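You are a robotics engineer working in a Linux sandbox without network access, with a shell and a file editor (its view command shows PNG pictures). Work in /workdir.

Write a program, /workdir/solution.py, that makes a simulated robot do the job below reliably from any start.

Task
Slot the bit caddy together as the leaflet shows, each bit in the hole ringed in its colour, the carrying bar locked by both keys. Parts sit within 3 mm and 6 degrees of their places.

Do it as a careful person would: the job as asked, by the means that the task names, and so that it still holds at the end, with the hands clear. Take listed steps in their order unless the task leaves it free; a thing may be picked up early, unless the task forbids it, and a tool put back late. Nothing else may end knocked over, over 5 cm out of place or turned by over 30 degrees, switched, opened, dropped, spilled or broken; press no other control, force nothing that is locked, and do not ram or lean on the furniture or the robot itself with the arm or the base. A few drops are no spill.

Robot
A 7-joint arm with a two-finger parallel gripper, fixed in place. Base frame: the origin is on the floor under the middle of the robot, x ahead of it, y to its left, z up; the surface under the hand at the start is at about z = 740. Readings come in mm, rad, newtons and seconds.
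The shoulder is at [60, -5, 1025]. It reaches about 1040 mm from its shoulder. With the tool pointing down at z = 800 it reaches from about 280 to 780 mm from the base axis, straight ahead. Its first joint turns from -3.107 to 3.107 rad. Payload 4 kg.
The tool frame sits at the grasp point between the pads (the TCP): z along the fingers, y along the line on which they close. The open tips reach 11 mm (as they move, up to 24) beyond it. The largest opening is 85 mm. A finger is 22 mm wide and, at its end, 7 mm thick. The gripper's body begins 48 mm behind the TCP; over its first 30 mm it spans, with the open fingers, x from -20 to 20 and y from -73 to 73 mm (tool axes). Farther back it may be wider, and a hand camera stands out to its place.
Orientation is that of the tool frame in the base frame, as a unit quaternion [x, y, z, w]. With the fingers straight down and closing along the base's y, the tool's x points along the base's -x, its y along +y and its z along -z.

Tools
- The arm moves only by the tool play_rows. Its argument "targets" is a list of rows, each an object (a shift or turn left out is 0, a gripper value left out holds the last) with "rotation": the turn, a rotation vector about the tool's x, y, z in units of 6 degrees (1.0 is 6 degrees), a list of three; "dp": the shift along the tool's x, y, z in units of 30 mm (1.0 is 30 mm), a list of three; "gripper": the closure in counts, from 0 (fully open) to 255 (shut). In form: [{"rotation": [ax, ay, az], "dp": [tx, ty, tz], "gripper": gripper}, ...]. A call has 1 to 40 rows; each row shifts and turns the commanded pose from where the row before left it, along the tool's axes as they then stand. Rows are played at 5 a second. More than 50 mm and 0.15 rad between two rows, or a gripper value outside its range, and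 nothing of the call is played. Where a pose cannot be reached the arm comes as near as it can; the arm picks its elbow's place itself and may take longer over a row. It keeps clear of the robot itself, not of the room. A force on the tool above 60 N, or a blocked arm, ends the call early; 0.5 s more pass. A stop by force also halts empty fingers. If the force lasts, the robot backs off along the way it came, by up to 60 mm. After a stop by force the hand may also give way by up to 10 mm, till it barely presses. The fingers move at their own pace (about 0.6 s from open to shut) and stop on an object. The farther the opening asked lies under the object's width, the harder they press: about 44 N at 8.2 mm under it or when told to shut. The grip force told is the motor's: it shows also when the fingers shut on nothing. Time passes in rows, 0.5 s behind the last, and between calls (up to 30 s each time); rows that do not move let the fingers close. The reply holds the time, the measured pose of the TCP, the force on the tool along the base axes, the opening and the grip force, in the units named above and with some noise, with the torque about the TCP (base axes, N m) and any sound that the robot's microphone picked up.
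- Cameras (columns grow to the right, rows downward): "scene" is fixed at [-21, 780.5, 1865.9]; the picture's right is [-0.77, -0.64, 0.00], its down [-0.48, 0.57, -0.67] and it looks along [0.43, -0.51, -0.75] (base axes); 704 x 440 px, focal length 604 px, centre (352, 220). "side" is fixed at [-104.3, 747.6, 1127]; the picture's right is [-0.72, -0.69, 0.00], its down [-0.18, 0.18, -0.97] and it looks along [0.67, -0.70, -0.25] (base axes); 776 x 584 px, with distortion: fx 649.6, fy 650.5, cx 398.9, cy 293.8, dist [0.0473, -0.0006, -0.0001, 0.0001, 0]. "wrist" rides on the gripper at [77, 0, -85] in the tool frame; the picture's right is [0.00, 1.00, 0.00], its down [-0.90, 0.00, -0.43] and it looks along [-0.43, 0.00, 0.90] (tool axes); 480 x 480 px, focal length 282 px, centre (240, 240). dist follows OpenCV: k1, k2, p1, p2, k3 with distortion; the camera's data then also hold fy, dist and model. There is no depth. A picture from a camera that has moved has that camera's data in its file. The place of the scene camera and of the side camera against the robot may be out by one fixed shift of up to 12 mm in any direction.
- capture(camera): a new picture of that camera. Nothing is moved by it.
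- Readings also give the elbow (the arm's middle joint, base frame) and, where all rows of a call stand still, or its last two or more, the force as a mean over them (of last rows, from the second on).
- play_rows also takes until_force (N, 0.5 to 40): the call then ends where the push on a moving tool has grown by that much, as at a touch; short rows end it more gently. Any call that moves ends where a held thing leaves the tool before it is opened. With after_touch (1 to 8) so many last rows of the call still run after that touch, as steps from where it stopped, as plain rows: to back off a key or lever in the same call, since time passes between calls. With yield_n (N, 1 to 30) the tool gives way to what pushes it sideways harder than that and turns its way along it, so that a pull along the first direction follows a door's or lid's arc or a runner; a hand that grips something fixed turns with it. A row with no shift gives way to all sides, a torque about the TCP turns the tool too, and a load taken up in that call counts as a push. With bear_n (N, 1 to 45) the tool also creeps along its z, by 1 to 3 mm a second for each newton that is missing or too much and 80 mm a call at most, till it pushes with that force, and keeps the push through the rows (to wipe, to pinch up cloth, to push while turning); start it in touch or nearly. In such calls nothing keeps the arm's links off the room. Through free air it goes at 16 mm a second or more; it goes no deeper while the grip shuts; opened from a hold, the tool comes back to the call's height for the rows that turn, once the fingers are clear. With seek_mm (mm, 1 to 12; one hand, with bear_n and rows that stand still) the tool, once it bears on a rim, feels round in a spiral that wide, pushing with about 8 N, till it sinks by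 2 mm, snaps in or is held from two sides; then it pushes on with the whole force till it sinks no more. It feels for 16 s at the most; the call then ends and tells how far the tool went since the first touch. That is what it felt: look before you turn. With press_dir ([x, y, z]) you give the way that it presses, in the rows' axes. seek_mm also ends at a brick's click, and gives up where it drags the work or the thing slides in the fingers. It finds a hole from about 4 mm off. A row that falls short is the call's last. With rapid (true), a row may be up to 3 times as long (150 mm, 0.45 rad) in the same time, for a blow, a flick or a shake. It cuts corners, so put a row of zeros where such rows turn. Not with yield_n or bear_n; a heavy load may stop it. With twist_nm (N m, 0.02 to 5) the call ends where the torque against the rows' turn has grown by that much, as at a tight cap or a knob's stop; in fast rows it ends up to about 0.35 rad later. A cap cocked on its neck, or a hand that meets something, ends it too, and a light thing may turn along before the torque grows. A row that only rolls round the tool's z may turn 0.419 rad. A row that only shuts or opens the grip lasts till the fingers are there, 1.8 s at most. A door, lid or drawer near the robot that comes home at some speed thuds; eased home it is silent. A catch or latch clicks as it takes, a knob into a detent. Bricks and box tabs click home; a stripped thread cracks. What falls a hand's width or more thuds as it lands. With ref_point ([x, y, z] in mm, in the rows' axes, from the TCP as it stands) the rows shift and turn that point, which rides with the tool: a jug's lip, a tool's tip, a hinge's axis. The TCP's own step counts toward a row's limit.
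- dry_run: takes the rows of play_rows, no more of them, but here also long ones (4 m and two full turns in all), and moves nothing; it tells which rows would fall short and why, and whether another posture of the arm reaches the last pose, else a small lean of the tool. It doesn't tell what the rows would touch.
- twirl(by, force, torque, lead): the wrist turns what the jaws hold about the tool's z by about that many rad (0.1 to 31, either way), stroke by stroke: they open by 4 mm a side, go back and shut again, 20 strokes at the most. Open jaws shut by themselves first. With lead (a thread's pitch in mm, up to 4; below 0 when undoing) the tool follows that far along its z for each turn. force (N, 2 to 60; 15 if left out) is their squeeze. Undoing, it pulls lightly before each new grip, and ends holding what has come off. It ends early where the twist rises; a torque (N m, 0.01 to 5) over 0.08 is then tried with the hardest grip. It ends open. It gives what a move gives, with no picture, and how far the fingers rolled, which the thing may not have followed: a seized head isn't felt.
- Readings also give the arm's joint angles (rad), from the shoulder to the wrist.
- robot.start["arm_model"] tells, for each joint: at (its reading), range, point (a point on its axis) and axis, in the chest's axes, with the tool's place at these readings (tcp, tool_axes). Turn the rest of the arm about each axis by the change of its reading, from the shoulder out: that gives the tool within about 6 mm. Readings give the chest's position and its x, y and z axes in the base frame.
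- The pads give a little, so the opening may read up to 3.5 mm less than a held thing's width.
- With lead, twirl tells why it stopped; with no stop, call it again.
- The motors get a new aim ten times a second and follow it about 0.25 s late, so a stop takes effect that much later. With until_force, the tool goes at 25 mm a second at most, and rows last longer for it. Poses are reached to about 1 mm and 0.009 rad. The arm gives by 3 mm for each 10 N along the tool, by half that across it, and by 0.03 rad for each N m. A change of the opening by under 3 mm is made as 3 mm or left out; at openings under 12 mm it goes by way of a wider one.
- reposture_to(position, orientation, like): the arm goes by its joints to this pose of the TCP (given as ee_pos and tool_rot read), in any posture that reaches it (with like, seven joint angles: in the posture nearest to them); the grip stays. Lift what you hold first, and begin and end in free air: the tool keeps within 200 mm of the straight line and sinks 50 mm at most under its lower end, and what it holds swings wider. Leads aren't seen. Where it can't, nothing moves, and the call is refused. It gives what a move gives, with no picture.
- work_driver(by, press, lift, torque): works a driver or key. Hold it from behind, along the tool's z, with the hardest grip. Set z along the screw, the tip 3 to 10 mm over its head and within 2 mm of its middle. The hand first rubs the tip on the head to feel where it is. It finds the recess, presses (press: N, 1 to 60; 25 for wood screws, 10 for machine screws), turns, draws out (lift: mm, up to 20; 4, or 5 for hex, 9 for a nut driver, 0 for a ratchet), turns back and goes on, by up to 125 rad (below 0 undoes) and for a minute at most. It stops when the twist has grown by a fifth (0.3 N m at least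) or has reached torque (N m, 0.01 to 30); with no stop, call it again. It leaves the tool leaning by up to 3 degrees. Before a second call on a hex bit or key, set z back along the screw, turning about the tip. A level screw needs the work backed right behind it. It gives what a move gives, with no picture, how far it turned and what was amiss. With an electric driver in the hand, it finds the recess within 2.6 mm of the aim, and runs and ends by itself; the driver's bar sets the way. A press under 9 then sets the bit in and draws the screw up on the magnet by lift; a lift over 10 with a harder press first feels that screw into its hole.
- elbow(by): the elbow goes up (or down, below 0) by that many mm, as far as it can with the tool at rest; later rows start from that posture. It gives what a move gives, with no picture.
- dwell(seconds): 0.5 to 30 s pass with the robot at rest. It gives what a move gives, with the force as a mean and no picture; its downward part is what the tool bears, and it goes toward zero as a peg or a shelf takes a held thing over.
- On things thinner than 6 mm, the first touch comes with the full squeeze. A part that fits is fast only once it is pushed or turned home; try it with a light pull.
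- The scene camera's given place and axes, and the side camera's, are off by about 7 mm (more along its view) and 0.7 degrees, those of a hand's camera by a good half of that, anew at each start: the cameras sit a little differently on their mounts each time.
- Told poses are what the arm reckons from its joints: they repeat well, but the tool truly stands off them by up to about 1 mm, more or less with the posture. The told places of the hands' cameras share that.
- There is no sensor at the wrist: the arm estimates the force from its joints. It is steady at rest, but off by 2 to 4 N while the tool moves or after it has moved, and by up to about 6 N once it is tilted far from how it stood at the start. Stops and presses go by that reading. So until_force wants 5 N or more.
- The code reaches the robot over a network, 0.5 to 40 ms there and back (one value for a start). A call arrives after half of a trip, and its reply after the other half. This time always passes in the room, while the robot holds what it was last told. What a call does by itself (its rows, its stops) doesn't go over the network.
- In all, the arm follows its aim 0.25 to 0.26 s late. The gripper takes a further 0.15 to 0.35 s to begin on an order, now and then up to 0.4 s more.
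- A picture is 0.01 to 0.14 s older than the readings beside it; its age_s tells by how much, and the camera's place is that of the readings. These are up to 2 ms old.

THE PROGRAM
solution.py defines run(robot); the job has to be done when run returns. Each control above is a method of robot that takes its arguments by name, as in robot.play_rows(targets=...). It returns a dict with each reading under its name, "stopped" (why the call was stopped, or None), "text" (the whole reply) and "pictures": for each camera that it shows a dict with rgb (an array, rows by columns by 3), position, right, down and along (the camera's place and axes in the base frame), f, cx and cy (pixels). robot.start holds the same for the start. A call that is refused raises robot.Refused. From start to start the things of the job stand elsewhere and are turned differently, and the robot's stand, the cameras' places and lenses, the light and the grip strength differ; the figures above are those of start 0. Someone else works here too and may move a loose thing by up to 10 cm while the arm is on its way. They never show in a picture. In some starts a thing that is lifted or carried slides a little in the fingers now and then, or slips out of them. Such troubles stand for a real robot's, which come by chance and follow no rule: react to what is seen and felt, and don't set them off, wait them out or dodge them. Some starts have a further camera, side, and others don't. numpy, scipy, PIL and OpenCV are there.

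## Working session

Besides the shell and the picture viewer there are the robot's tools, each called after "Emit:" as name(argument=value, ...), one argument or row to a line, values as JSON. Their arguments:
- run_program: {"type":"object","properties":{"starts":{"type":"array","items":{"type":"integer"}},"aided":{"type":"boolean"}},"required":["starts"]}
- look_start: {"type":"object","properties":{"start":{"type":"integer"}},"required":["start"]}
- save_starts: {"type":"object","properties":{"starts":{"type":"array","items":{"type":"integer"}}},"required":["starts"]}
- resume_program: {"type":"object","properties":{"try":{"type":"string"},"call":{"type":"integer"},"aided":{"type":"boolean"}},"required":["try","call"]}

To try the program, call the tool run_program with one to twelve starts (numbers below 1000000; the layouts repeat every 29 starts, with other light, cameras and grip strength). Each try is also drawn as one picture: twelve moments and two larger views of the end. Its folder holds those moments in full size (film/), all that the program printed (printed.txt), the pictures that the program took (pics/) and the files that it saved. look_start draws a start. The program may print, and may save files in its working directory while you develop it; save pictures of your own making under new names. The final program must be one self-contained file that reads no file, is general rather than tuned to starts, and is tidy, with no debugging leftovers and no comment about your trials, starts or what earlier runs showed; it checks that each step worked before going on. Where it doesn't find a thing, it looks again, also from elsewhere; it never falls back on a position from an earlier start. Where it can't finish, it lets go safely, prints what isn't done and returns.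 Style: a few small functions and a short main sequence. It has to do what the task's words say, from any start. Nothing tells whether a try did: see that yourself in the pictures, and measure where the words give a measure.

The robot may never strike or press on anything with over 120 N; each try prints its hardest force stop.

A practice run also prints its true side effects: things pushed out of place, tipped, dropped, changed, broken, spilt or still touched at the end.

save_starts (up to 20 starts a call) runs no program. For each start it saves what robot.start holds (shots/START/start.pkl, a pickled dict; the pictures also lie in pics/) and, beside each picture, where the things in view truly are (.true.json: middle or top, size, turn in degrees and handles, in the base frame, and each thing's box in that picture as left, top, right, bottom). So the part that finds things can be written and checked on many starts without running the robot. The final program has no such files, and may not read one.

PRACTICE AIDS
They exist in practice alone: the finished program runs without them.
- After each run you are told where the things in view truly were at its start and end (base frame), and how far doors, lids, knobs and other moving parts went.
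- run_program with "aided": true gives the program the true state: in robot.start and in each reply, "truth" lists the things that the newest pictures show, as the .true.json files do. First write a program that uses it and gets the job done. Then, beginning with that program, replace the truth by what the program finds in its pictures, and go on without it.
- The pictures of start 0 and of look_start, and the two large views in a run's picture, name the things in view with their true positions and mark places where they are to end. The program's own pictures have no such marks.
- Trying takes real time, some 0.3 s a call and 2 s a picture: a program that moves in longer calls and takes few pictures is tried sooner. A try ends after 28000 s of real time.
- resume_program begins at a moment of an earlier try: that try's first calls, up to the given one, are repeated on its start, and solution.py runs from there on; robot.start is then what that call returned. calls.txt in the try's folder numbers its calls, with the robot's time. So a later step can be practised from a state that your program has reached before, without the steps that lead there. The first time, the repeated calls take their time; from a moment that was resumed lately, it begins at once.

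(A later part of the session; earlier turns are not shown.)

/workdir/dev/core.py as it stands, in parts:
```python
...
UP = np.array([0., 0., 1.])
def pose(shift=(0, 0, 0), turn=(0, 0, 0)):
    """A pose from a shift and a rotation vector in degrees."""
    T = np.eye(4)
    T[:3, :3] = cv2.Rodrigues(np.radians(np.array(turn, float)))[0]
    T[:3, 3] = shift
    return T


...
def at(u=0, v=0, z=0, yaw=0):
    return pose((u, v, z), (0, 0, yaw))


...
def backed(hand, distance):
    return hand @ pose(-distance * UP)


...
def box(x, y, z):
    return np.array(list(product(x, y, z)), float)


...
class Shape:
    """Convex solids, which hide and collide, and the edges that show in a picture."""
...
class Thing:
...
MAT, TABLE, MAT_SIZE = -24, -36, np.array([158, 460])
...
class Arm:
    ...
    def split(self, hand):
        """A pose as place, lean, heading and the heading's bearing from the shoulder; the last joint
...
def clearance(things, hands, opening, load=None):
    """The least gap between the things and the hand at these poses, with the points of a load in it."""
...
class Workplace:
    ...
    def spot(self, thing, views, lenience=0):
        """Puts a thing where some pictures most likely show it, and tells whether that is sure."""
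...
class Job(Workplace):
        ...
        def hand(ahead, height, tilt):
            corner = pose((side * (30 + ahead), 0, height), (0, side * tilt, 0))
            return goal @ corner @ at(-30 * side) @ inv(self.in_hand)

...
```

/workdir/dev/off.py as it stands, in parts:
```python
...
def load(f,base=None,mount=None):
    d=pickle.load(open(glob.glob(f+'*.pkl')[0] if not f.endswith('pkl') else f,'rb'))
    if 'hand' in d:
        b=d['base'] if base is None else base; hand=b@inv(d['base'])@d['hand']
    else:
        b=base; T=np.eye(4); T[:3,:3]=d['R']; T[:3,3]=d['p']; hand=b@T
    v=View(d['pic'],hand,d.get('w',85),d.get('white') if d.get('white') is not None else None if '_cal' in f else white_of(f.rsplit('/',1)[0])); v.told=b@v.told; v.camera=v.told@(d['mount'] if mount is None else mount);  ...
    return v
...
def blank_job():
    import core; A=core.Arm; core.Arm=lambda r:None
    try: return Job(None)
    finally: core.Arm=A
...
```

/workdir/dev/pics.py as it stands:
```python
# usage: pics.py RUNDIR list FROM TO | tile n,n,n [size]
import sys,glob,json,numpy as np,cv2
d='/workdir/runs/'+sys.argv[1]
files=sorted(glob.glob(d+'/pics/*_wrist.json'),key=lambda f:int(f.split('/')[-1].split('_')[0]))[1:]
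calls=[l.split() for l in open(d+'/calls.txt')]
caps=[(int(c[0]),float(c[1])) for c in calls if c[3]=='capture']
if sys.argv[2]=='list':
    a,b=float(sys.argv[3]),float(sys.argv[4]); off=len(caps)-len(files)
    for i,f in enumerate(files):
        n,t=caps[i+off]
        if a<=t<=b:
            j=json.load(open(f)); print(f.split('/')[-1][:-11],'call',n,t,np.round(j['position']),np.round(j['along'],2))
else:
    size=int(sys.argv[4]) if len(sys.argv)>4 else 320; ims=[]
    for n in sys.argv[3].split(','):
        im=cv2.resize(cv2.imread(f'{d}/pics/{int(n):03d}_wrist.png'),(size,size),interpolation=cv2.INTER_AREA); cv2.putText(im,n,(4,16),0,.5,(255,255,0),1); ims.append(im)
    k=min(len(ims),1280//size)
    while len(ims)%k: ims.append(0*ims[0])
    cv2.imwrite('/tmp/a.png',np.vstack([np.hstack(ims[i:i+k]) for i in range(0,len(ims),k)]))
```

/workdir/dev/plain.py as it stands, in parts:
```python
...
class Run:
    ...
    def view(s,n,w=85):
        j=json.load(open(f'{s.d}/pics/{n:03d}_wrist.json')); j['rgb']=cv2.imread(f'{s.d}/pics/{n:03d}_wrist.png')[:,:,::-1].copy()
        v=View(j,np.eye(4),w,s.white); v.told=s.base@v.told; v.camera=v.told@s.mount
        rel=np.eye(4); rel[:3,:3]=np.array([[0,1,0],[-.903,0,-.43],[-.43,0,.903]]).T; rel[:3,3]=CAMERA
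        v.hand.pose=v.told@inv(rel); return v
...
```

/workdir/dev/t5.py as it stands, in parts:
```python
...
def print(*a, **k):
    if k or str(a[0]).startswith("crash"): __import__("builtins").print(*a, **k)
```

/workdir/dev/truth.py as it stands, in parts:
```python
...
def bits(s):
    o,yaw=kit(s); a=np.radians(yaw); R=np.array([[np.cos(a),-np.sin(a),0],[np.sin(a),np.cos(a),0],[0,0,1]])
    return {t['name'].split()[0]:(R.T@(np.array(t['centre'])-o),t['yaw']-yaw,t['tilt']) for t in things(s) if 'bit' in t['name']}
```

View /tmp/a.png

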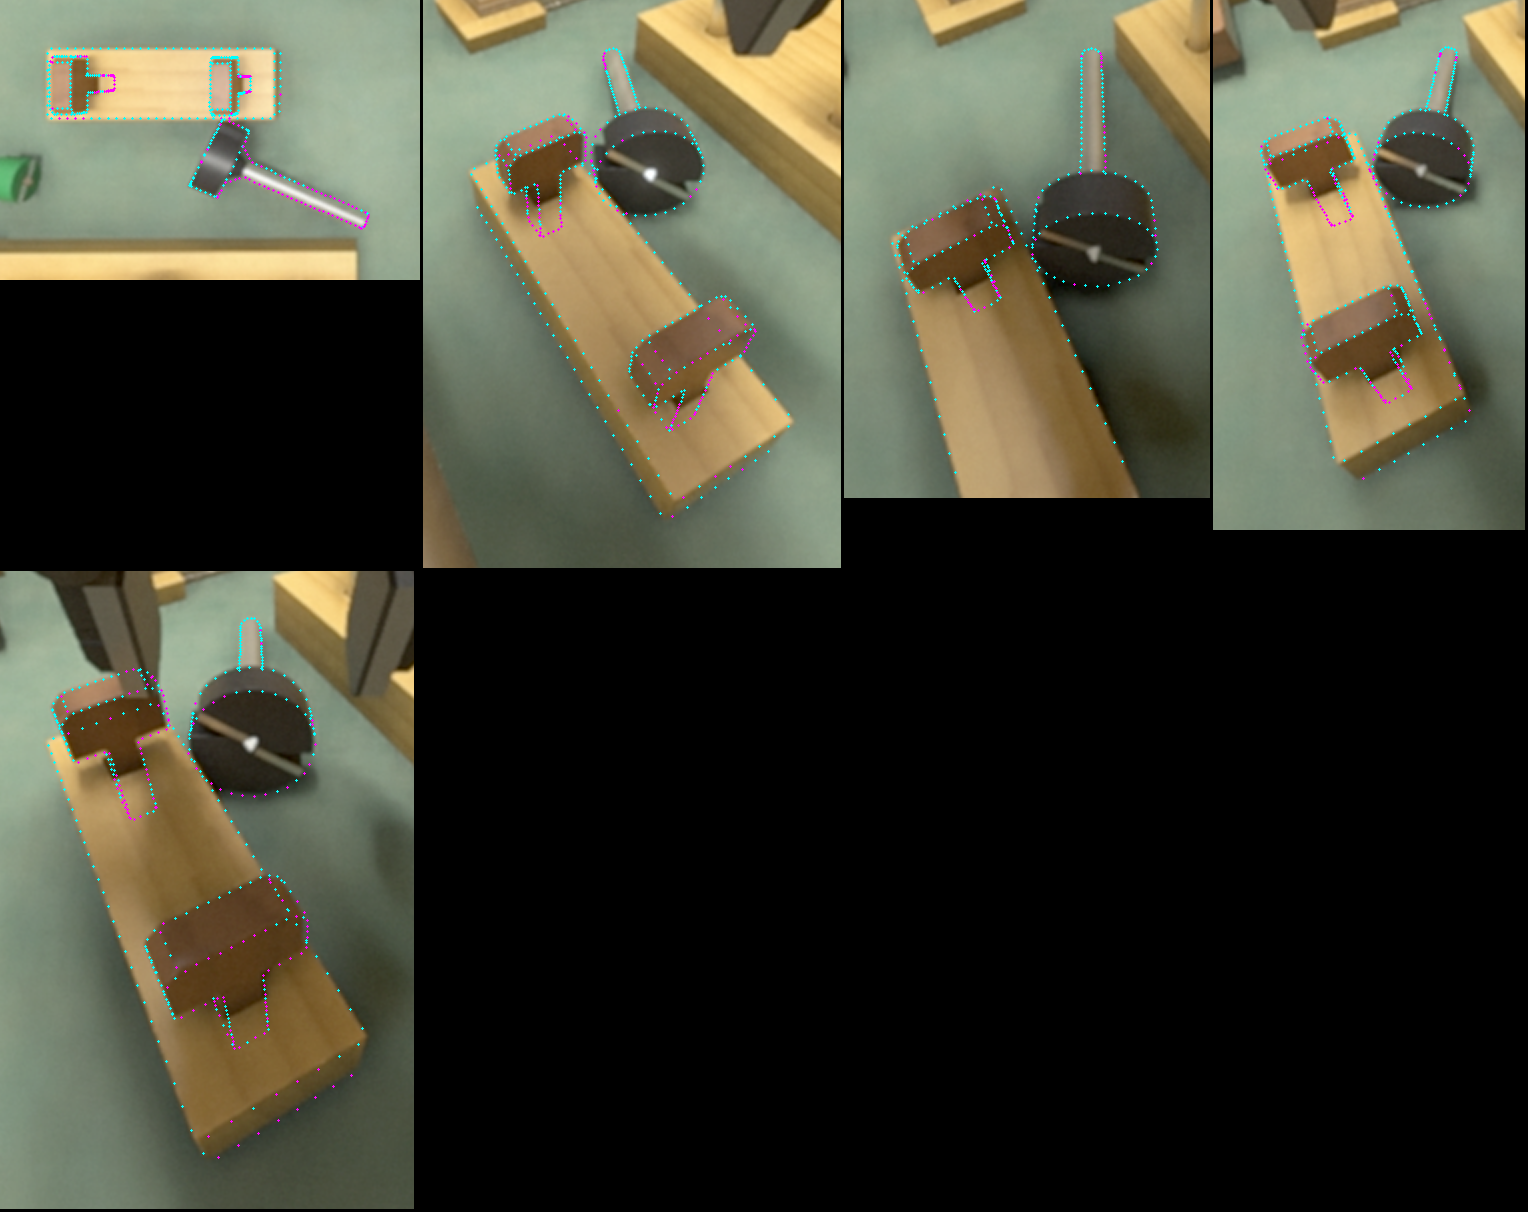

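```bash
cd /workdir/dev; cat test_rec.py | head -40; python pics.py 029_start520 list 0 75 | awk '{print $1,$3,$4,$5,$6,$7}' | tr '\n' ';'; cat > _v.py <<'E'
from plain import *
R=Run('029_start520',(600,-15,776),0)
J=blank_job()
print(R.ns[:22])
vs=[R.view(n) for n in R.ns[7:19]]
J.spot(J.block,vs)
for part in sorted(J.parts, key=lambda part: (part in J.bits, -np.ptp(part.shape.corners[:, 0]))):
    J.spot(part, vs)
pickle.dump(([p.pose for p in J.parts],J.block.pose),open('/tmp/s520.pk','wb'))
E
OMP_NUM_THREADS=1 python _v.py
```

```text
from test_spot import *
run=sys.argv[1]
for a in sys.argv[2:]:
    s,n,k,tag=a.split(':'); j,V,p=setup(run,int(s),int(n),int(k),tag); t=time.time(); p.pose=pickle.load(open(f'/tmp/spot_{run}_{s}_{n}.pk','rb')); out=[str(p.middle.round())+str(p.pose[:3,2].round(1))]
    for _ in range(4):
        if p.stands:
            try: out.append(f'slot {j.plan(p,p.grips,p.seats).cost:.0f}'); break
            except Trouble: out.append('cramped')
        g=fallen_grips(p); S=rack_seats(j.arm,j.things(p),p,g)
        try: pl=j.plan(p,g,S)
        except Trouble: out.append('NONE'); break
        out.append(f"{pl.cost:.0f}w{pl.grip.width:.0f}x{pl.grip.hand[0,3]:.0f}:{desc(j.arm,p.pose@at(yaw=pl.spin)@pl.grip.hand)}>{desc(j.arm,pl.seat.pose@pl.grip.hand)}"); p.pose=pl.seat.pose; p.laid+=not pl.seat.depth
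    print(a,' '.join(out),f'{time.time()-t:.0f}s',flush=True)
005 4 11.7 [ 599. -16.;009 7 18.4 [ 603. -107.;012 9 22.0 [ 603. -76.;014 11 23.4 [ 603. 43.;016 13 26.9 [ 603. 73.;019 15 30.3 [664. -17. 946.];029 23 45.2 [ 510. 433.;031 25 47.8 [ 700. 434.;034 27 50.3 [ 700. 244.;036 29 52.9 [ 510. 244.;039 31 55.5 [ 509. 54.;041 33 58.1 [ 700. 54.;044 35 60.6 [ 700. -136.;046 37 63.2 [ 510. -136.;049 39 65.8 [ 510. -327.;051 41 68.4 [ 700. -325.;054 43 71.2 [ 697. -513.;056 45 74.0 [ 510. -516.;calib 1.0 [ 0.08 -0.88  0.    0.    0.   -0.06]
[0, 5, 9, 12, 14, 16, 19, 29, 31, 34, 36, 39, 41, 44, 46, 49, 51, 54, 56, 59, 61, 63]
  spot block 0.91 (array([  30.46, -309.95,  -24.23]), array([0., 0., 1.]), np.float64(0.02))
  spot bar 0.81 (array([-133.  ,    0.05,  -14.45]), array([0., 0., 1.]), np.float64(90.06))
  spot side rail 0.81 (array([ 69.8 , 310.12, -24.12]), array([0., 0., 1.]), np.float64(90.04))
  spot side rail 0.78 (array([129.78, 310.13, -23.97]), array([0., 0., 1.]), np.float64(90.03))
  spot tenoned rail 0.87 (array([133.25,   0.07, -25.31]), array([0., 0., 1.]), np.float64(90.05))
  spot gable 0.75 (array([-55.15, 369.92, -24.44]), array([0., 0., 1.]), np.float64(0.04))
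  spot gable 0.74 (array([-55.27, 424.94, -24.4 ]), array([0., 0., 1.]), np.float64(0.11))
  spot divider 0.87 (array([-55.04, 261.82, -24.2 ]), array([0., 0., 1.]), np.float64(0.02))
  spot divider 0.82 (array([-54.96, 315.01, -23.85]), array([0., 0., 1.]), np.float64(0.06))
  spot divider 0.8 (array([-54.98, 208.92, -24.02]), array([0., 0., 1.]), np.float64(0.08))
  spot key 0.79 (array([-104.54, -320.07,  -24.53]), array([0., 0., 1.]), np.float64(2.43))
  spot key 0.6 (array([-104.62, -250.29,  -24.56]), array([0., 0., 1.]), np.float64(6.71))
  spot black 0.63 (array([ 109.8 , -303.73,  -23.47]), array([ 0.24, -0.95,  0.21]), np.float64(-0.02))
  spot purple 0.99 (array([  -4.55, -278.96,  -24.23]), array([0., 0., 1.]), np.float64(0.0))
  spot blue 0.62 (array([  86.46, -178.46,  -23.41]), array([ 0.85, -0.51,  0.15]), np.float64(2.01))
  spot green 0.68 (array([ -69.17, -438.49,  -22.29]), array([0.15, 0.98, 0.12]), np.float64(1.15))
  spot red 1.09 (array([  -4.57, -216.96,  -24.23]), array([0., 0., 1.]), np.float64(0.0))
  spot orange 1.02 (array([  65.49, -402.94,  -24.23]), array([0., 0., 1.]), np.float64(0.0))
  spot yellow 1.04 (array([  -4.53, -340.96,  -24.23]), array([0., 0., 1.]), np.float64(0.0))
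  spot white 1.0 (array([  65.45, -278.94,  -24.23]), array([0., 0., 1.]), np.float64(0.0))
```

```bash
cd /workdir/dev; sed -n 1,30p test_spot.py; cat > _v.py <<'E'
from plain import *
R=Run('029_start520',(600,-15,776),0)
J=blank_job()
P,B=pickle.load(open('/tmp/s520.pk','rb'))
J.block.pose=B
for p,T in zip(J.parts,P):
    p.pose,p.lost=T,False
    if p in J.woods: p.rack.pose=T
b=J.bits[0]; b.pose=pose((-33.93,-186.15,-21.37),(70.92,-35.84,.72))
H=Thing('h',Shape([box((-17,17),(-55,55),(0,18))]),at(-105,-285,MAT))
ns=[n for n in R.ns if n>=202]
import re
calls=[l.split() for l in open(R.d+'/calls.txt')]
caps=[int(c[0]) for c in calls if c[3]=='capture']
off=len(caps)-len(R.ns)+1
for i,n in enumerate(R.ns[1:]):
    v=R.view(n); h=v.hand.pose
    g=h@pose(45*UP)
    if n>=202 and norm(g[:3,3]-b.middle)<45:
        c=caps[i+off]; nxt=caps[i+off+1]
        L=inv(b.pose)@g
        gaps=[[round(clearance([t],[backed(g,d)],43),1) for d in (45,35,25,15,5,0)] for t in (H,J.keys[1],J.block)]
        print(n,c,[round(float(calls[k][1])-float(calls[k-1][1]),1) for k in range(c,min(nxt-1,c+3))],g[:3,3].round(),g[:3,2].round(2),g[:3,1].round(2),L[:3,3].round(),*[' '.join(map(str,x))+' |' for x in gaps])
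E
OMP_NUM_THREADS=1 python _v.py
```

```text
from test_drop import *
import os
TN={'gable':'gable end','tenoned rail':'tenoned rail','side rail':'long side rail','divider':'cross divider'}
def setup(run,s,n,k,tag):
    V=[get(s,i,run)[0] for i in range(n+k-4,n+k)]; j,_=rebuild(s,n+k-4,run)
    p=max([q for q in j.woods if q.name.startswith(tag)],key=lambda q:q.pose[2,3]-200*q.stands*(min([norm((q.pose-T)[:3,3]) for T in [q.rack.pose]+[z.pose for z in q.seats]])<3))
    for q in j.woods:
        q.home=q is not p and any(norm((q.pose-z.pose)[:3,3])<3 for z in q.seats)
    return j,V,p
def error(j,V,p):
    c=p.shape.corners; c=apply(p.pose,(c.min(0)+c.max(0))/2)
    T=[apply(j.arm.base,np.array(t['centre'],float)) for v in V for t in v.d['truth'] or [] if t['name']==TN.get(p.name)]
    return min([norm(c-t) for t in T],default=-1)
if __name__=='__main__':
  run=sys.argv[1]
  for a in sys.argv[2:]:
    s,n,k,tag=a.split(':'); j,V,p=setup(run,int(s),int(n),int(k),tag); t=time.time(); L.clear(); j.spot(p,V)
    sup=float(L[-1].split('(')[0].split()[-1]); e=error(j,V,p)
    pickle.dump(p.pose,open(f'/tmp/spot_{run}_{s}_{n}.pk','wb'))
    print(a,sup,'err',round(e),p.middle.round(),p.pose[:3,2].round(1),f'{time.time()-t:.0f}s','BAD' if e>5 or sup<.8 else '',flush=True)
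calib 1.0 [ 0.08 -0.88  0.    0.    0.   -0.06]
202 173 [2.2, 1.4, 1.3] [ -70. -261.    6.] [ 0.1   0.32 -0.94] [-0.89  0.45  0.06] [ 6. 10. 87.] 99 99 11.7 2.3 -6.9 -8.9 | 7.8 0.4 -4.2 -1.9 -2.6 -2.9 | 99 99 99 10.8 9.8 9.3 |
344 305 [2.5, 1.3, 1.3] [ -72. -266.    7.] [ 0.21  0.52 -0.82] [-0.89  0.45  0.06] [ 7. 10. 92.] 99 99 10.7 2.4 -5.6 -8.5 | 12.3 4.4 -2.9 -3.3 -2.6 -3.3 | 99 99 99 13.7 11.5 10.4 |
368 328 [2.6, 1.1, 1.5] [ -70. -263.   10.] [ 0.1   0.32 -0.94] [-0.89  0.45  0.06] [ 9. 13. 89.] 99 99 99 7.1 -2.3 -6.6 | 11.9 4.9 -0.8 -3.0 -3.1 -2.9 | 99 99 99 12.3 9.6 9.1 |
392 351 [2.5, 1.3, 1.3] [ -73. -266.   10.] [ 0.21  0.53 -0.82] [-0.89  0.45  0.06] [ 7. 13. 93.] 99 99 13.3 5.0 -3.2 -6.9 | 12.6 6.6 -0.9 -3.6 -3.0 -3.1 | 99 99 99 99 11.9 10.9 |
693 643 [2.0, 1.3, 1.4] [ -75. -261.   12.] [ 0.31  0.22 -0.93] [-0.9  0.4 -0.2] [ 5. 17. 90.] 99 99 11.4 2.2 -7.1 -8.5 | 6.6 -0.0 -4.4 -2.2 -3.1 -3.8 | 99 99 99 99 14.1 12.1 |
717 666 [2.4, 1.4, 1.3] [ -72. -264.    4.] [ 0.22  0.53 -0.82] [-0.89  0.46  0.06] [ 5.  8. 90.] 99 99 7.5 -0.7 -8.5 -8.0 | 9.2 1.6 -2.5 -2.9 -2.8 -4.0 | 99 99 99 13.0 10.8 9.7 |
741 689 [2.5, 1.3, 1.3] [ -71. -264.   11.] [ 0.21  0.52 -0.83] [-0.89  0.45  0.06] [ 8. 14. 91.] 99 99 14.1 5.8 -2.5 -6.1 | 12.0 5.2 -0.8 -3.6 -3.0 -3.6 | 99 99 99 14.2 10.6 9.6 |
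764 712 [2.4, 1.3, 1.3] [ -71. -261.    6.] [ 0.11  0.32 -0.94] [-0.89  0.45  0.05] [ 6. 10. 87.] 99 99 12.2 2.8 -6.4 -8.4 | 7.7 0.6 -3.9 -2.3 -2.8 -3.2 | 99 99 99 11.4 10.4 9.8 |
788 735 [2.5, 1.4, 1.5] [ -73. -266.    8.] [ 0.22  0.53 -0.82] [-0.89  0.45  0.05] [ 6. 11. 92.] 99 99 10.9 2.7 -5.3 -8.8 | 11.8 4.7 -3.0 -3.8 -2.9 -3.8 | 99 99 99 14.2 12.0 10.9 |
812 758 [2.2, 1.4, 1.5] [ -73. -266.    7.] [ 0.1   0.32 -0.94] [-0.89  0.46  0.06] [ 6. 10. 93.] 99 99 13.4 4.0 -5.5 -8.6 | 10.9 4.3 -3.3 -3.4 -1.9 -3.4 | 99 99 99 13.9 12.8 12.3 |
835 781 [2.5, 1.5, 1.3] [ -73. -266.    7.] [ 0.22  0.52 -0.82] [ 0.89 -0.46 -0.05] [ 6. 10. 92.] 99 99 10.2 2.0 -6.0 -8.0 | 11.8 4.0 -3.0 -3.7 -3.1 -3.7 | 99 99 99 14.4 12.2 11.1 |
859 804 [2.7, 1.2, 1.3] [ -74. -268.   11.] [ 0.1   0.32 -0.94] [-0.89  0.46  0.06] [ 8. 13. 95.] 99 99 99 8.1 -1.3 -6.0 | 13.9 6.5 -1.0 -1.9 -0.6 -1.8 | 99 99 99 14.5 13.5 12.9 |
882 827 [2.3, 1.2, 1.3] [ -74. -259.   14.] [ 0.3   0.22 -0.93] [-0.9  0.4 -0.2] [ 6. 19. 88.] 99 99 13.5 4.2 -5.1 -8.3 | 7.0 1.4 -4.3 -3.9 -2.9 -2.8 | 99 99 99 99 14.6 11.6 |
906 850 [2.0, 1.1, 1.3] [ -74. -260.    9.] [ 0.31  0.22 -0.93] [-0.89  0.41 -0.2 ] [ 4. 15. 88.] 99 99 8.5 -0.8 -8.0 -8.3 | 4.5 -1.6 -3.3 -2.7 -3.3 -3.4 | 99 99 99 99 13.5 12.0 |
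929 873 [3.0, 1.3, 1.4] [ -75. -271.    9.] [ 0.22  0.52 -0.83] [-0.89  0.46  0.06] [ 6. 11. 98.] 99 99 12.6 4.3 -3.9 -7.8 | 14.5 6.6 -0.4 -4.2 -1.9 -1.9 | 99 99 99 99 14.6 13.5 |
953 896 [2.3, 1.3, 1.5] [ -74. -268.    6.] [ 0.22  0.52 -0.82] [-0.89  0.46  0.06] [ 5.  8. 95.] 99 99 8.8 0.6 -7.4 -8.6 | 10.8 2.9 -3.0 -2.6 -2.2 -3.3 | 99 99 99 99 13.5 12.4 |
```

```bash
cd /workdir; cat src/20_view.py
```

```text
# ---------------------------------------------------------------- pictures

VEIL = 10.      # added to all colours, to calm the grain in the dark
EDGE = .03      # the change of tone in one pixel that makes half an edge
MIX = np.array([[1.5, 0, .3], [-1.5, -1, .3], [0, 1, .3]])


def tones_of(rgb):
    """Red against green, blue against green, and brightness, as logarithms."""
    return np.log(rgb) @ MIX


class View:
    """A picture of the wrist camera, with the pose and opening of the hand and the tones of the white plate."""

    def __init__(self, picture, hand, opening, white):
        self.rgb, self.white, self.maps = picture['rgb'], white, {}
        self.focal, self.middle = picture['f'], np.array([picture['cx'], picture['cy']]) - .5
        left, _, right = np.linalg.svd(np.array([picture[k] for k in ('right', 'down', 'along')]).T)
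        self.told = pose(picture['position'])
        self.told[:3, :3] = left @ right
        self.camera = self.told
        self.hand = Thing('hand', hand_shape(round(opening)), hand)

    @property
    def eye(self):
        return self.camera[:3, 3]

    def pixels(self, points):
        q = (points - self.eye) @ self.camera[:3, :3]
        return q[..., :2] / np.maximum(q[..., 2:], 1) * self.focal + self.middle

    def rays(self, pixels):
        return np.c_[(pixels - self.middle) / self.focal, np.ones(len(pixels))] @ self.camera[:3, :3].T

    def colours(self, pixels):
        return np.stack([map_coordinates(self.rgb[..., c], [pixels[..., 1], pixels[..., 0]], float, 1, 'nearest')
                         for c in range(3)], -1) + VEIL

    def tones(self):
        return cv2.GaussianBlur(tones_of(self.rgb + VEIL).astype('f4'), (0, 0), .8)

    def paint(self, *names):
        """For each pixel, from 0 to 255, how surely it shows one of these paints or backdrops."""
        if names not in self.maps:
            tones, odds = self.tones() - self.white.astype('f4'), {}
            for name, paint in ({name: bit[2] for name, bit in BITS.items()} | BACKDROPS).items():
                tone = tones_of(np.array(paint)).astype('f4')
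                width = np.array([.1 + .22 * norm(tone[:2])] * 2 + [.4], 'f4')
                odds[name] = np.exp(-.5 * (tones - tone) ** 2 @ width ** -2)
            share = sum(odds[name] for name in names) / (sum(odds.values()) + .02)
            self.maps[names] = (255 * share * self.clear).astype('u1')
        return self.maps[names]

    def shows(self, points, others=(), owner=None):
        seen = (abs(self.pixels(points) - self.middle) < self.middle - 8).all(-1)
        for other in (self.hand, *others):
            if other is not owner:
                seen &= ~other.hides(points, self.eye, 1 if other is self.hand else -.3)
        return seen

    def visible(self, thing, others=()):
        """The visible edge points of a thing and the edges' directions, in its own frame."""
        eye = apply(inv(thing.pose), self.eye)
        points, ways = thing.shape.edges(eye)
        seen = ~thing.shape.hides(points, eye, -.3) & self.shows(apply(thing.pose, points), others, thing)
        return points[seen], ways[seen]

    def outline(self, thing, others=()):
        """The visible edge points of a thing, in its own frame, and their normals in the picture."""
        points, ways = self.visible(thing, others)
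        step = self.pixels(apply(thing.pose, points + .1 * ways)) - self.pixels(apply(thing.pose, points))
        return points, unit(step[:, ::-1] * (1, -1))

    def mask(self, test):
        """Where in the picture a test holds for the far ends of the rays."""
        cells = np.moveaxis(np.mgrid[2:480:4, 2:480:4][::-1], 0, -1).reshape(-1, 2)
        return np.kron(test(self.eye + 500 * self.rays(cells)).reshape(120, 120), np.ones((4, 4), 'u1'))

    @cached_property
    def clear(self):
        """Where the hand is not in the picture."""
        return self.mask(self.shows)

    @cached_property
    def leaflet(self):
        return self.mask(lambda ends: LEAFLET.hides(ends, self.eye, 3))

    def without(self, things):
        """This view with the leaflet and the edges of some things blotted out."""
        view = copy(self)
        view.clear, view.maps = self.clear * (1 - self.leaflet), {}
        for thing in things:
            for pixel in self.pixels(apply(thing.pose, self.visible(thing, things)[0])):
                cv2.circle(view.clear, pixel.round().astype(int).tolist(), 3, 0, -1)
        return view

    def sample(self, image, pixels, *layer):
        x, y = np.moveaxis(pixels.round().astype(int).clip(0, 479), -1, 0)
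        return image[(*layer, y, x)]

    @cached_property
    def ridges(self):
        """For eight directions, thin lines from 0 to 255 where the colour changes that way."""
        tones = self.tones()
        dx, dy = (cv2.Sobel(tones, -1, *d, scale=1 / 8) for d in ((1, 0), (0, 1)))
        layers = []
        for a in np.arange(8) * np.pi / 8:
            across = norm(dx * np.cos(a) + dy * np.sin(a), axis=-1)
            strength = (across - 1.2 * norm(dy * np.cos(a) - dx * np.sin(a), axis=-1)).clip(0)
            step = np.rint([np.sin(a), np.cos(a)]).astype(int)
            peak = (across >= np.roll(across, step, (0, 1))) & (across >= np.roll(across, -step, (0, 1)))
            layers.append((255 * peak * strength ** 2 / (strength ** 2 + EDGE ** 2)).astype('u1'))
        return layers

    def edginess(self, points, ways, blur):
        """How much edge the picture has, within blur pixels, at these points and in these directions."""
        if blur not in self.maps:
            self.maps[blur] = np.array([cv2.GaussianBlur(cv2.dilate(layer, np.ones((int(2 * blur) | 1,) * 2)),
                                                         (0, 0), .7 * blur) for layer in self.ridges]) * self.clear
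        pixels = self.pixels(points)
        step = self.pixels(points + ways) - pixels
        layers = np.rint(np.arctan2(-step[..., 0], step[..., 1]) * 8 / np.pi).astype(int) % 8
        return self.sample(self.maps[blur], pixels, layers) / 255

    def match(self, pixels, normals, reach):
        """The best edge within reach along each normal, and whether there is one."""
        offsets = np.arange(-reach - .75, reach + .76, .25)
        profile = self.colours(pixels[:, None] + offsets[:, None] * normals[:, None])
        profile = profile / profile.mean(1, keepdims=True) @ MIX
        slope, offsets = norm(profile[:, 4:] - profile[:, :-4], axis=-1), offsets[2:-2]
        peak = np.pad((slope[:, 1:-1] >= slope[:, 2:]) & (slope[:, 1:-1] >= slope[:, :-2]), ((0, 0), (1, 1)))
        merit = peak * slope ** 2 / (slope ** 2 + 4 * EDGE ** 2) * np.exp(-.5 * (offsets / reach) ** 2)
        best = merit.argmax(1)
        top = slope[np.arange(len(best)), best]
        weight = (slope - .7 * top[:, None]).clip(0, .3 * top[:, None]) * (abs(offsets - offsets[best, None]) < 1.1)
        offset = weight @ offsets / (weight.sum(1) + 1e-9)
        return pixels + offset[:, None] * normals, (merit.max(1, initial=0) > 0) & (top > .8 * EDGE)


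def adjust(views, thing, others, put, spread, reaches, guess=0):
    """Fits a thing's edges to the pictures; put(x) sets the poses from the unknowns x, which
    have this spread around zero. Returns the share of the edge points that lie on an edge."""
    spread = np.array(spread, float)
    x = np.zeros(len(spread)) + guess
    for reach in reaches:
        put(x * spread)
        marks = []
        for view in views:
            points, normals = view.outline(thing, others)
            marks.append((view, points, normals, *view.match(view.pixels(apply(thing.pose, points)), normals, reach)))
        strong = np.concatenate([mark[-1] for mark in marks])

        def misses(x):
            put(x * spread)
            return np.concatenate([((view.pixels(apply(thing.pose, points)) - found) * normals).sum(1)
                                   for view, points, normals, found, _ in marks])

        miss = misses(x)
        slopes = np.array([(misses(x + 1e-3 * e) - miss) / 1e-3 for e in np.eye(len(x))]).T
        step = np.zeros(len(x))
        for scale in np.geomspace(reach, .2 * reach, 6):
            weight = strong / (1 + ((miss + slopes @ step) / scale) ** 2) / (.5 * reach) ** 2
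            step = np.linalg.solve((slopes.T * weight) @ slopes + np.eye(len(x)), -(slopes.T * weight) @ miss - x)
        x = x + step
    return np.sum(strong & (abs(misses(x)) < .8)) / max(len(strong), 20)


def tint(views, thing, others, places):
    """For each of some poses near a bit's own, how well its head has its paint and its foot is no dark hole."""
    if thing.name not in BITS:
        return np.ones(len(places))
    paint, dark = [np.full((len(places), 1), .4)], [np.zeros((len(places), 1))]
    for view in views:
        head, foot = (view.pixels(apply(places, points[view.shows(apply(thing.pose, points), others, thing)]))
                      for points in (thing.shape.head, thing.shape.foot))
        paint.append(view.sample(view.paint(thing.name), head) / 255)
        dark.append((view.white[2] - 1 - tones_of(view.sample(view.rgb, foot) + VEIL)[..., 2]).clip(0, .3))
    return (.4 + 1.5 * np.hstack(paint).mean(1).clip(0, .4)) * (1 - np.hstack(dark).mean(1))


def likeness(views, thing, others, places, blur):
    """For each of some poses near a thing's own, the share of its edges that the pictures show."""
    total, count = np.zeros(len(places)), 0
    for view in views:
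        points, ways = view.visible(thing, others)
        thin = slice(None, None, 1 + len(points) // 150)
        a, b = apply(places, points[thin]), apply(places, (points + ways)[thin])
        total += view.edginess(a, b - a, blur).sum(1)
        count += a.shape[1]
    return total / max(count, 20)


def fit(views, thing, others, spread, frame=None, painted=False):
    """Refines a thing's pose; spread holds the shifts (mm) and turns (degrees) to expect in the frame, which is
    its own middle if left out. Returns the share of its edges that the pictures show, weighed by paint if asked."""
    frame = thing.pose @ pose(thing.shape.middle) if frame is None else frame
    back, spread, random = inv(frame) @ thing.pose, np.array(spread, float), np.random.default_rng(0)
    crowd = random.normal(size=(500, 6))
    for blur in (2.5, 2.5, 1.2, 1.2, 1.2):
        places = frame @ poses(*np.hsplit(crowd * spread, 2)) @ back
        merit = likeness(views, thing, others, places, blur) * (tint(views, thing, others, places) if painted else 1)
        merit -= .003 * (crowd ** 2 @ (spread > 0))
        elite = crowd[np.argsort(-merit)[:15]]
        crowd = np.vstack([elite, elite[random.integers(15, size=400)]
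                           + .6 * (elite.std(0) + .03) * random.normal(size=(400, 6))])

    def put(x):
        thing.pose = frame @ pose(x[:3], x[3:]) @ back
    support = adjust(views, thing, others, put, spread, (2, 1.5, 1.5), elite[0])
    return support * (tint(views, thing, others, thing.pose[None])[0] if painted else 1)


def pooled(views, images, points):
    """The mean of one image for each view at some points, if two or more views show them."""
    total = number = 0
    for view, image in zip(views, images):
        pixels = view.pixels(points)
        total, number = total + view.sample(image * view.clear, pixels), number + view.sample(view.clear, pixels)
    return total / (number + 1.) * (number > 1)


def peaks(points, score, spacing, n):
    """The indices of the n best points that lie apart."""
    score, best = score.copy(), []
    while len(best) < n and score.max(initial=0) > 0:
        best.append(score.argmax())
        score[norm(points - points[best[-1]], axis=1) < spacing] = 0
    return best


def best_fit(thing, guesses, refine, enough=np.inf):
    """Refines a thing's pose from each guess (weight, pose) and keeps the best; returns its weighted support."""
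    found = [(0, thing.pose)]
    for weight, thing.pose in guesses:
        found.append((weight * refine(), thing.pose))
        if found[-1][0] > enough:
            break
    support, thing.pose = max(found, key=lambda f: f[0])
    return support


def upright_guesses(views, thing, others):
    """Likely poses (weight, pose) of a wooden thing that stands on the mat, by the edges and colour of its top."""
    foot, brim = MAT + 10 * (thing.shape is BAR), min(thing.shape.corners[:, 2].max(), 60)
    grid = np.moveaxis(np.mgrid[-170:171:2, -480:481:2], 0, -1)
    plane = np.dstack([grid, np.full(grid.shape[:2], foot + brim)])
    woods = ['dark wood'] if thing.shape in (BAR, KEY) else ['plate', 'bench', 'block', 'dark wood', 'white']
    colour = cv2.dilate(pooled(views, [view.paint(*woods) for view in views], plane) / 255, np.ones((5, 5)))
    for other in others:
        if other.name not in ('bench', 'rack'):
            colour *= other.distance(plane * (1, 1, 0) + np.clip(other.middle[2], foot + 8, foot + brim) * UP) > 4
    weight = colour.clip(0, .4) / (sum(view.sample(view.clear, view.pixels(plane)) for view in views) + 1.5)
    maps = [(weight * sum(view.edginess(plane, at(yaw=k * 22.5)[:3, 0], 1.2) for view in views)).astype('f4')
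            for k in range(8)]
    points, ways = (a[thing.shape.lines[0][:, 2] == brim] for a in thing.shape.lines)
    scores = []
    for yaw in range(0, 180, 2):
        cells = np.rint(apply(at(yaw=yaw), points)[:, :2] / 2).astype(int)
        layers = np.rint((np.degrees(np.arctan2(ways[:, 1], ways[:, 0])) + yaw) / 22.5).astype(int) % 8
        scores.append(sum(np.roll(maps[k], -cell, (0, 1)) for k, cell in zip(layers, cells)).ravel())
    places, score, yaws = grid.reshape(-1, 2), np.max(scores, 0), 2 * np.argmax(scores, 0)
    return [((score[i] / score.max()) ** .3, at(*places[i], foot, yaws[i])) for i in peaks(places, score, 7, 55)]


def loose_edges(views, others):
    """Straight edges in space that the pictures agree on and that no known thing has, as poses with z along them."""
    heights, found = box(*[range(TABLE, 150, 3)] * 2, (0,))[:, :2, None], []
    for view in views:
        neighbours = [other for other in views if 0 < norm(other.eye - view.eye) < 280]
        segments = cv2.createLineSegmentDetector().detect(cv2.cvtColor(view.rgb, cv2.COLOR_RGB2GRAY))[0]
        for pixels in segments.reshape(-1, 2, 2):
            length, rays = norm(pixels[1] - pixels[0]), view.rays(pixels)
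            if length > 12 and view.sample(view.clear, np.linspace(*pixels, 9)).mean() > .6:
                ends = view.eye + rays * (heights - view.eye[2]) / rays[:, 2:]
                points, ways = np.linspace(ends[:, 0], ends[:, 1], 8)[1:-1], unit(ends[:, 1] - ends[:, 0])
                score = sum(other.edginess(points, ways, 1.2).mean(0) for other in neighbours)
                i = score.argmax()
                middle, gap = ends[i].mean(0), min(other.distance(points[:, i]).mean() for other in others)
                if gap > 3 and abs(middle[0]) < 220 and middle[2] > MAT + 4:
                    found.append((score[i] * length ** .3, pose(middle, swing(UP, ways[i]))))
    middles, scores = np.array([T[:3, 3] for _, T in found]).reshape(-1, 3), np.array([score for score, _ in found])
    return [found[i][1] for i in peaks(middles, scores, 12, 10)]


def fallen_guesses(views, thing, others):
    """Likely poses (weight, pose) of a wooden thing that lies anyhow, with one of its edges on a loose edge."""
    views, (points, ways), guesses = [view.without(others) for view in views], thing.shape.lines, []
    marks, thin = inv(poses(points, swing(UP, ways))), slice(None, None, 1 + len(points) // 70)
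    for edge in loose_edges(views, others):
        near = sorted(views, key=lambda view: norm(view.pixels(edge[:3, 3]) - view.middle))[:4]
        tried = []
        for roll, flip in product(range(0, 360, 10), (0, 180)):
            places = edge @ at(yaw=roll) @ pose(turn=(flip, 0, 0)) @ marks
            a, b = apply(places, points[thin]), apply(places, (points + ways)[thin])
            score = sum(view.edginess(a, b - a, 2.5).mean(1) for view in near) * (a[..., 2].min(1) > TABLE - 4)
            tried.append((score.max(), places[score.argmax()]))
        guesses += [(1, place) for _, place in sorted(tried, key=lambda t: -t[0])[:8]]
    return guesses


def room(thing, others):
    """1 for a thing that is clear of the others, less for one that lies in them."""
    points = apply(thing.pose, thing.shape.flesh)
    inside = np.any([other.distance(points) < 0 for other in others if other.name != 'rack'], axis=0)
    return min(1.05 - inside.mean(), 1)


def solidity(views, thing, others):
    """1 for a thing whose body hides the mat and the leaflet in the pictures, less where they show through."""
    points, through = apply(thing.pose, thing.shape.flesh), [[0]]
    for view in views:
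        pixels = view.pixels(points[view.shows(points, others, thing)])
        backdrop = np.maximum(view.paint('mat', 'shaded mat'), view.leaflet * view.paint('white', 'plate'))
        through.append(view.sample(backdrop, pixels) > 128)
    return min(1.15 - np.concatenate(through).mean(), 1)


def spot_wood(views, thing, others, fallen):
    """Looks for a wooden thing that stands on the mat or is where it was; a fallen one may lie anyhow,
    but is likeliest in a rack or a seat."""
    berths = [other for other in others if other.shape is thing.rack.shape] + thing.seats if fallen else []
    places = [berth.pose for berth in berths
              if all(norm((berth.pose - other.pose)[:3, 3]) > 9 for other in others if other.name != 'rack')]

    def best(guesses, blur, n):
        def promise(guess):
            weight, thing.pose = guess
            return weight * likeness(views, thing, others, thing.pose[None], blur)[0] * room(thing, others)
        return sorted(guesses, key=promise)[-n:]

    def refine():
        if not fallen:
            return fit(views, thing, others, (1.5, 1.5, .4, 0, 0, .7))
        fit(views, thing, others, (2, 2, 2, 4, 3, 3))
        support = fit(views, thing, others, [1] * 6) * solidity(views, thing, others)
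        lodged = thing.stands and any(norm(apply(inv(place), thing.pose[:3, 3]) / (20, 3, 4)) < 1 for place in places)
        return support + .15 if lodged else support * room(thing, others)

    def guesses(last):
        yield from ((1, place) for place in [last] + places if place is not None)
        yield from best(upright_guesses(views, thing, others), 1.2, 4)
        if fallen:
            yield from best(fallen_guesses(views, thing, others), 2.5, 8)

    return best_fit(thing, guesses(thing.pose), refine, .97 if fallen else np.inf)


def streak(views, head, ways):
    """For each direction from a bit's foot to its head, how well a shank there shows, by its tone or its edges."""
    spine = head - np.arange(18, 77, 4)[:, None] * ways[:, None]
    total = number = 0
    for view in views:
        side = unit(np.cross(ways[:, None], view.eye - spine))
        left, *inner, right = (tones_of(view.colours(view.pixels(spine + s * side))) for s in (-7, -2, 0, 2, 7))
        contrast = np.minimum(*(norm(np.mean(inner, 0) - beside, axis=-1) for beside in (left, right)))
        edges = np.sqrt(np.prod([view.edginess(spine + s * side, ways[:, None], 1.2) for s in (-SHANK, SHANK)], axis=0))
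        seen = view.sample(view.clear, view.pixels(spine))
        total += (seen * np.maximum(contrast ** 2 / (contrast ** 2 + .15 ** 2), edges)).sum(1)
        number += seen.sum(1)
    return total / (number + 5.)


def shank_ways(views, head, others):
    """Directions from a bit's foot to its head that show a shank, at rest or on end, best first."""
    n = np.arange(8000) + .5
    up, around = 1 - 2 * n / len(n), n * np.pi * (3 - 5 ** .5)
    ways = np.c_[np.sqrt(1 - up ** 2) * np.cos(around), np.sqrt(1 - up ** 2) * np.sin(around), up]
    spine = head - np.arange(16, 77, 4)[:, None] * ways[:, None]
    gap = np.min([other.distance(spine) for other in others], axis=0).min(1) - SHANK
    ways = ways[(gap > -4.5) & ((gap < 5) | (up < -.995))]
    return list(ways[peaks(ways, streak(views, head, ways), .25, 3)])


def spot_bit(views, bit, others, points, holes=()):
    """Looks for a bit that has its head at one of the points, stands in one of the holes or is where it was."""
    blobs = []
    for view in views:
        size = bit.shape.radius * view.focal / norm(view.eye - points[::37], axis=1).min()
        share = view.paint(bit.name).astype('f4') / 255
        blobs.append(cv2.GaussianBlur(share, (0, 0), .4 * size) - cv2.GaussianBlur(share, (0, 0), 2 * size))

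    def refine():
        """Weighs a fit by its edges, its paint, its shank, its share in plain sight and the room it has."""
        support = fit(views, bit, others, (2, 2, 2, 2.5, 2.5, 0), painted=True)
        head, axis = apply(bit.pose, CROWN * UP), bit.pose[:3, 2]
        edges = support * likeness(views, bit, others, bit.pose[None], 1.2)[0]
        paint = tint(views, bit, others, bit.pose[None])[0] ** .5
        if any(norm(bit.pose[:3, 3] - hole) < 5 for hole in holes) and axis[2] > .97:
            return 1.3 * paint * edges ** .5
        shown, whole = (sum(len(view.visible(bit, hiding)[0]) for view in views) for hiding in (others, ()))
        gap = min(other.distance(head - np.outer(range(0, 75, 4), axis)).min() for other in others)
        return (paint * (edges * streak(views, head, axis[None])[0]) ** (1 / 3)
                * (.4 + .6 * shown / (whole + 1)) * np.clip(1 + gap / 8, 0, 1))

    guesses = [pose(hole) for hole in holes if pooled(views, blobs, hole + CROWN * UP) > .02]
    guesses += [] if bit.pose is None else [bit.pose]
    paint = np.concatenate([pooled(views, blobs, some) for some in np.array_split(points, 30)])
    points, paint = points[paint > .04], paint[paint > .04]
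    paint *= np.min([other.distance(points) for other in others], axis=0) > .6 * bit.shape.radius
    for i in peaks(points, paint, 40, 3):
        guesses += [pose(points[i], swing(UP, way)) @ pose(-CROWN * UP)
                    for way in [UP] * bool(points[i, 2] > 30) + shank_ways(views, points[i], others)]
    return best_fit(bit, [(1, guess) for guess in guesses], refine, .85)


def spot_plate(picture, height):
    """The likeness of the best match to the plate's rings in any camera's picture, and its base pose."""
    cell = 4.
    x, y = np.meshgrid(np.arange(-200, 1000, cell), np.arange(-900, 900, cell))
    axes = np.array([picture[k] for k in ('right', 'down', 'along')]).T
    q = (np.dstack([x, y, 0 * x + height]) - picture['position']) @ axes
    pixels = (q[..., :2] / np.maximum(q[..., 2:], 1) * picture['f'] + (picture['cx'], picture['cy'])).astype('f4')
    top = cv2.remap(picture['rgb'], pixels[..., 0], pixels[..., 1], cv2.INTER_LINEAR).astype('f4')
    top = np.log(cv2.GaussianBlur(top, (0, 0), .8) + 8)
    a, b = np.meshgrid(*[np.arange(-30, 31) * cell] * 2)
    best = (-1, None)
    for yaw in range(0, 360, 5):
        patch = apply(at(yaw=-yaw), np.dstack([a, b, 0 * a]))[..., :2]
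        inside = (abs(patch) < (62, 104)).all(-1).astype('f4')
        pattern = np.zeros(a.shape + (3,), 'f4')
        for _, centre, paint in BITS.values():
            pattern[norm(patch - centre, axis=-1) < RING_RADIUS] = np.log(paint)
        pattern = (pattern - pattern[inside > 0].mean(0)) * inside[..., None]
        overlap = sum(cv2.filter2D(top[..., c], -1, pattern[..., c]) for c in range(3)) / norm(pattern)
        scatter = (cv2.filter2D((top ** 2).sum(-1), -1, inside)
                   - (cv2.filter2D(top, -1, inside) ** 2).sum(-1) / inside.sum())
        score = overlap / np.sqrt(scatter.clip(0) + 20)
        i = np.unravel_index(score.argmax(), score.shape)
        if score[i] > best[0]:
            best = (score[i], at(x[i], y[i], height, yaw))
    return best
```

```bash
cd /workdir; cat src/00_geometry.py | sed -n 1,200p; cat build.sh; cat dev/test_stock.py
```

```text
"""Slots the bit caddy together as the leaflet shows.

Poses are 4x4 matrices in the base plate's frame (mm): origin in the middle of its top,
u (x) across it towards the leaflet, v (y) along it towards the green and white rings, z up.
"""
from collections import Counter, namedtuple
from contextlib import suppress
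from copy import copy
from functools import cached_property, lru_cache
from heapq import heappop, heappush
from itertools import count, product

import cv2
import numpy as np
from numpy.linalg import inv, norm
from scipy.ndimage import map_coordinates
from scipy.spatial import ConvexHull
from scipy.spatial.transform import Rotation


class Trouble(Exception):
    """A step did not work."""


# ---------------------------------------------------------------- geometry

UP = np.array([0., 0., 1.])


def pose(shift=(0, 0, 0), turn=(0, 0, 0)):
    """A pose from a shift and a rotation vector in degrees."""
    T = np.eye(4)
    T[:3, :3] = cv2.Rodrigues(np.radians(np.array(turn, float)))[0]
    T[:3, 3] = shift
    return T


def poses(shifts, turns):
    T = np.tile(np.eye(4), (len(turns), 1, 1))
    T[:, :3, :3], T[:, :3, 3] = Rotation.from_rotvec(turns, degrees=True).as_matrix(), shifts
    return T


def at(u=0, v=0, z=0, yaw=0):
    return pose((u, v, z), (0, 0, yaw))


def moved(T, shift):
    return pose(shift) @ T


def backed(hand, distance):
    return hand @ pose(-distance * UP)


def apply(T, points):
    """Points carried by a pose, or by each of a stack of poses."""
    return points @ np.swapaxes(T[..., :3, :3], -1, -2) + (T[:3, 3] if T.ndim == 2 else T[:, None, :3, 3])


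def turn_of(T):
    return Rotation.from_matrix(T[:3, :3]).as_rotvec(degrees=True)


def unit(a):
    return a / np.maximum(norm(a, axis=-1, keepdims=True), 1e-9)


def swing(a, b):
    """The shortest turn that takes direction a to direction b."""
    return unit(np.cross(a, b)) * np.degrees(np.arccos(np.clip(b @ a, -1, 1)))[..., None]


def upright(T):
    return T @ pose(turn=swing(UP, T[2, :3]))


def hand_at(place, heading=0, lean=0):
    """The hand with its camera towards the heading, leaning so that the camera is uppermost."""
    return at(*place, heading) @ pose(turn=(0, -lean, 0)) @ np.diag([1., -1., -1., 1.])


def box(x, y, z):
    return np.array(list(product(x, y, z)), float)


def ring(radius, z=0, centre=(0, 0), n=12):
    a = np.arange(n) * 2 * np.pi / n
    return np.c_[centre[0] + radius * np.cos(a), centre[1] + radius * np.sin(a), z + 0 * a]


def rectangle(half_x, half_y, z=0, centre=(0, 0)):
    return box((-half_x, half_x), (-half_y, half_y), (z,))[[0, 1, 3, 2]] + (*centre, 0)


def rod(radius, z0, z1):
    return np.vstack([ring(radius, z0), ring(radius, z1)])


def loop(corners):
    """The sides of a polygon, as pairs of points."""
    return list(zip(corners, np.roll(corners, -1, axis=0)))


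def along(lines, step):
    """Points spread over some lines, and the line's direction at each."""
    points, ways = [np.zeros((0, 3))], [np.zeros((0, 3))]
    for a, b in lines:
        n = max(1, round(norm(b - a) / step))
        points.append(a + np.outer((np.arange(n) + .5) / n, b - a))
        ways.append(np.tile(unit(b - a), (n, 1)))
    return np.vstack(points), np.vstack(ways)


class Shape:
    """Convex solids, which hide and collide, and the edges that show in a picture."""

    def __init__(self, solids, lines=(), step=4):
        self.corners = np.vstack(solids)
        self.middle = self.corners.mean(0)
        self.planes, struts = [], []
        for solid in solids:
            hull = ConvexHull(solid)
            self.planes.append(np.unique(hull.equations.round(4), axis=0))
            struts += {tuple(sorted(map(tuple, side))) for face in solid[hull.simplices] for side in loop(face)}
        points = np.vstack([self.corners, along(np.array(struts), 7)[0]])
        self.skin = points[np.unique((points / 5).round(), axis=0, return_index=True)[1]]
        self.flesh = np.vstack([solid.mean(0) + share * (solid - solid.mean(0))
                                for solid in solids for share in (.3, .7)])
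        self.lines = along(lines, step)

    def edges(self, eye):
        return self.lines

    def distance(self, points):
        return np.min([(points @ p[:, :3].T + p[:, 3]).max(-1) for p in self.planes], axis=0)

    def hides(self, points, eye, margin):
        hidden = np.zeros(len(points), bool)
        lens = 1 - 30 / norm(eye - points, axis=1)
        for p in self.planes:
            outside = points @ p[:, :3].T + p[:, 3] - margin
            rate = (eye - points) @ p[:, :3].T + 1e-9
            enter = np.where(rate < 0, -outside / rate, 0).max(1)
            leave = np.where(rate > 0, -outside / rate, 1).min(1)
            hidden |= np.maximum(enter, 0) < np.minimum(leave, lens)
        return hidden


class Thing:
    def __init__(self, name, shape, place=None):
        self.name, self.shape, self.pose = name, shape, place

    @property
    def middle(self):
        return apply(self.pose, self.shape.middle)

    @property
    def stands(self):
        return self.pose[2, 2] > .995

    def distance(self, points):
        return self.shape.distance(apply(inv(self.pose), points))

    def hides(self, points, eye, margin):
        back = inv(self.pose)
        return self.shape.hides(apply(back, points), apply(back, eye), margin)
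#!/bin/bash
cd /workdir
if [ "$1" = final ]; then cat src/*.py | grep -v '^ *log(' > solution.py; else cat src/*.py dev/hooks.py ${1:+dev/$1.py} > solution.py; fi
cat src/*.py > dev/core.py
python -m py_compile solution.py && wc -l solution.py
from off import *
import core, truth
core.vec=vec; core.STATE={}
L=[]
core.log=lambda *a: L.append(' '.join(map(str,a)))
NOM=[at(-55,370,MAT),at(-55,425,MAT),at(133,0,MAT,90),at(70,310,MAT,90),at(130,310,MAT,90),at(-55,209,MAT),at(-55,262,MAT),at(-55,315,MAT)]+[None]*8+[at(-133,0,-14,90),at(-105,-250,MAT),at(-105,-320,MAT)]
def job_of(run,s):
    D=f'/workdir/runs/{run}_start{s}/'
    V=[load(f) for f in sorted(glob.glob(D+'v*_survey.pkl'))][:12]
    c=load(sorted(glob.glob(D+'v*_cal.pkl'))[-4],V[0].d['base'],V[0].d['mount'])
    j=blank_job()
    j.white=tones_of(np.median(c.colours(c.pixels(box((-110, -100, 100, 110), range(-100, 101, 10), (MAT,)))),axis=0)/BACKDROPS['mat']); j.held=None
    j.survey=lambda l:V; j.find=lambda t:None
    return j,V
if __name__=='__main__':
  for s in map(int,sys.argv[2:]):
    j,V=job_of(sys.argv[1],s); t=time.time(); L.clear(); S={}
    sp=j.spot
    def spot(th,v,*a):
        r=sp(th,v,*a); S[id(th)]=float(L[-1].split('(')[0].split('False')[0].split()[-1]); return r
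    j.spot=spot
    j.take_stock(); B=truth.bits(s); out=[]
    for p in j.parts:
        if p in j.bits: e=99 if p.lost else norm(apply(p.pose,43.5*UP)-B[p.name][0]) if p.name in B else -1
        else: e=99 if p.lost else min(norm((p.pose-T)[:3,3]) for q,T in zip(j.parts,NOM) if q.name==p.name)
        out.append(f"{p.name[:3]}{'' if p.lost or p.stands else '*'} {S[id(p)]:.2f}/{e:.0f}"+('!!' if e>4 else ''))
    print(s,f'{time.time()-t:.0f}s blk {S[id(j.block)]}/{norm(j.block.pose[:2,3]-(30,-310)):.0f}',' '.join(out),flush=True)
```

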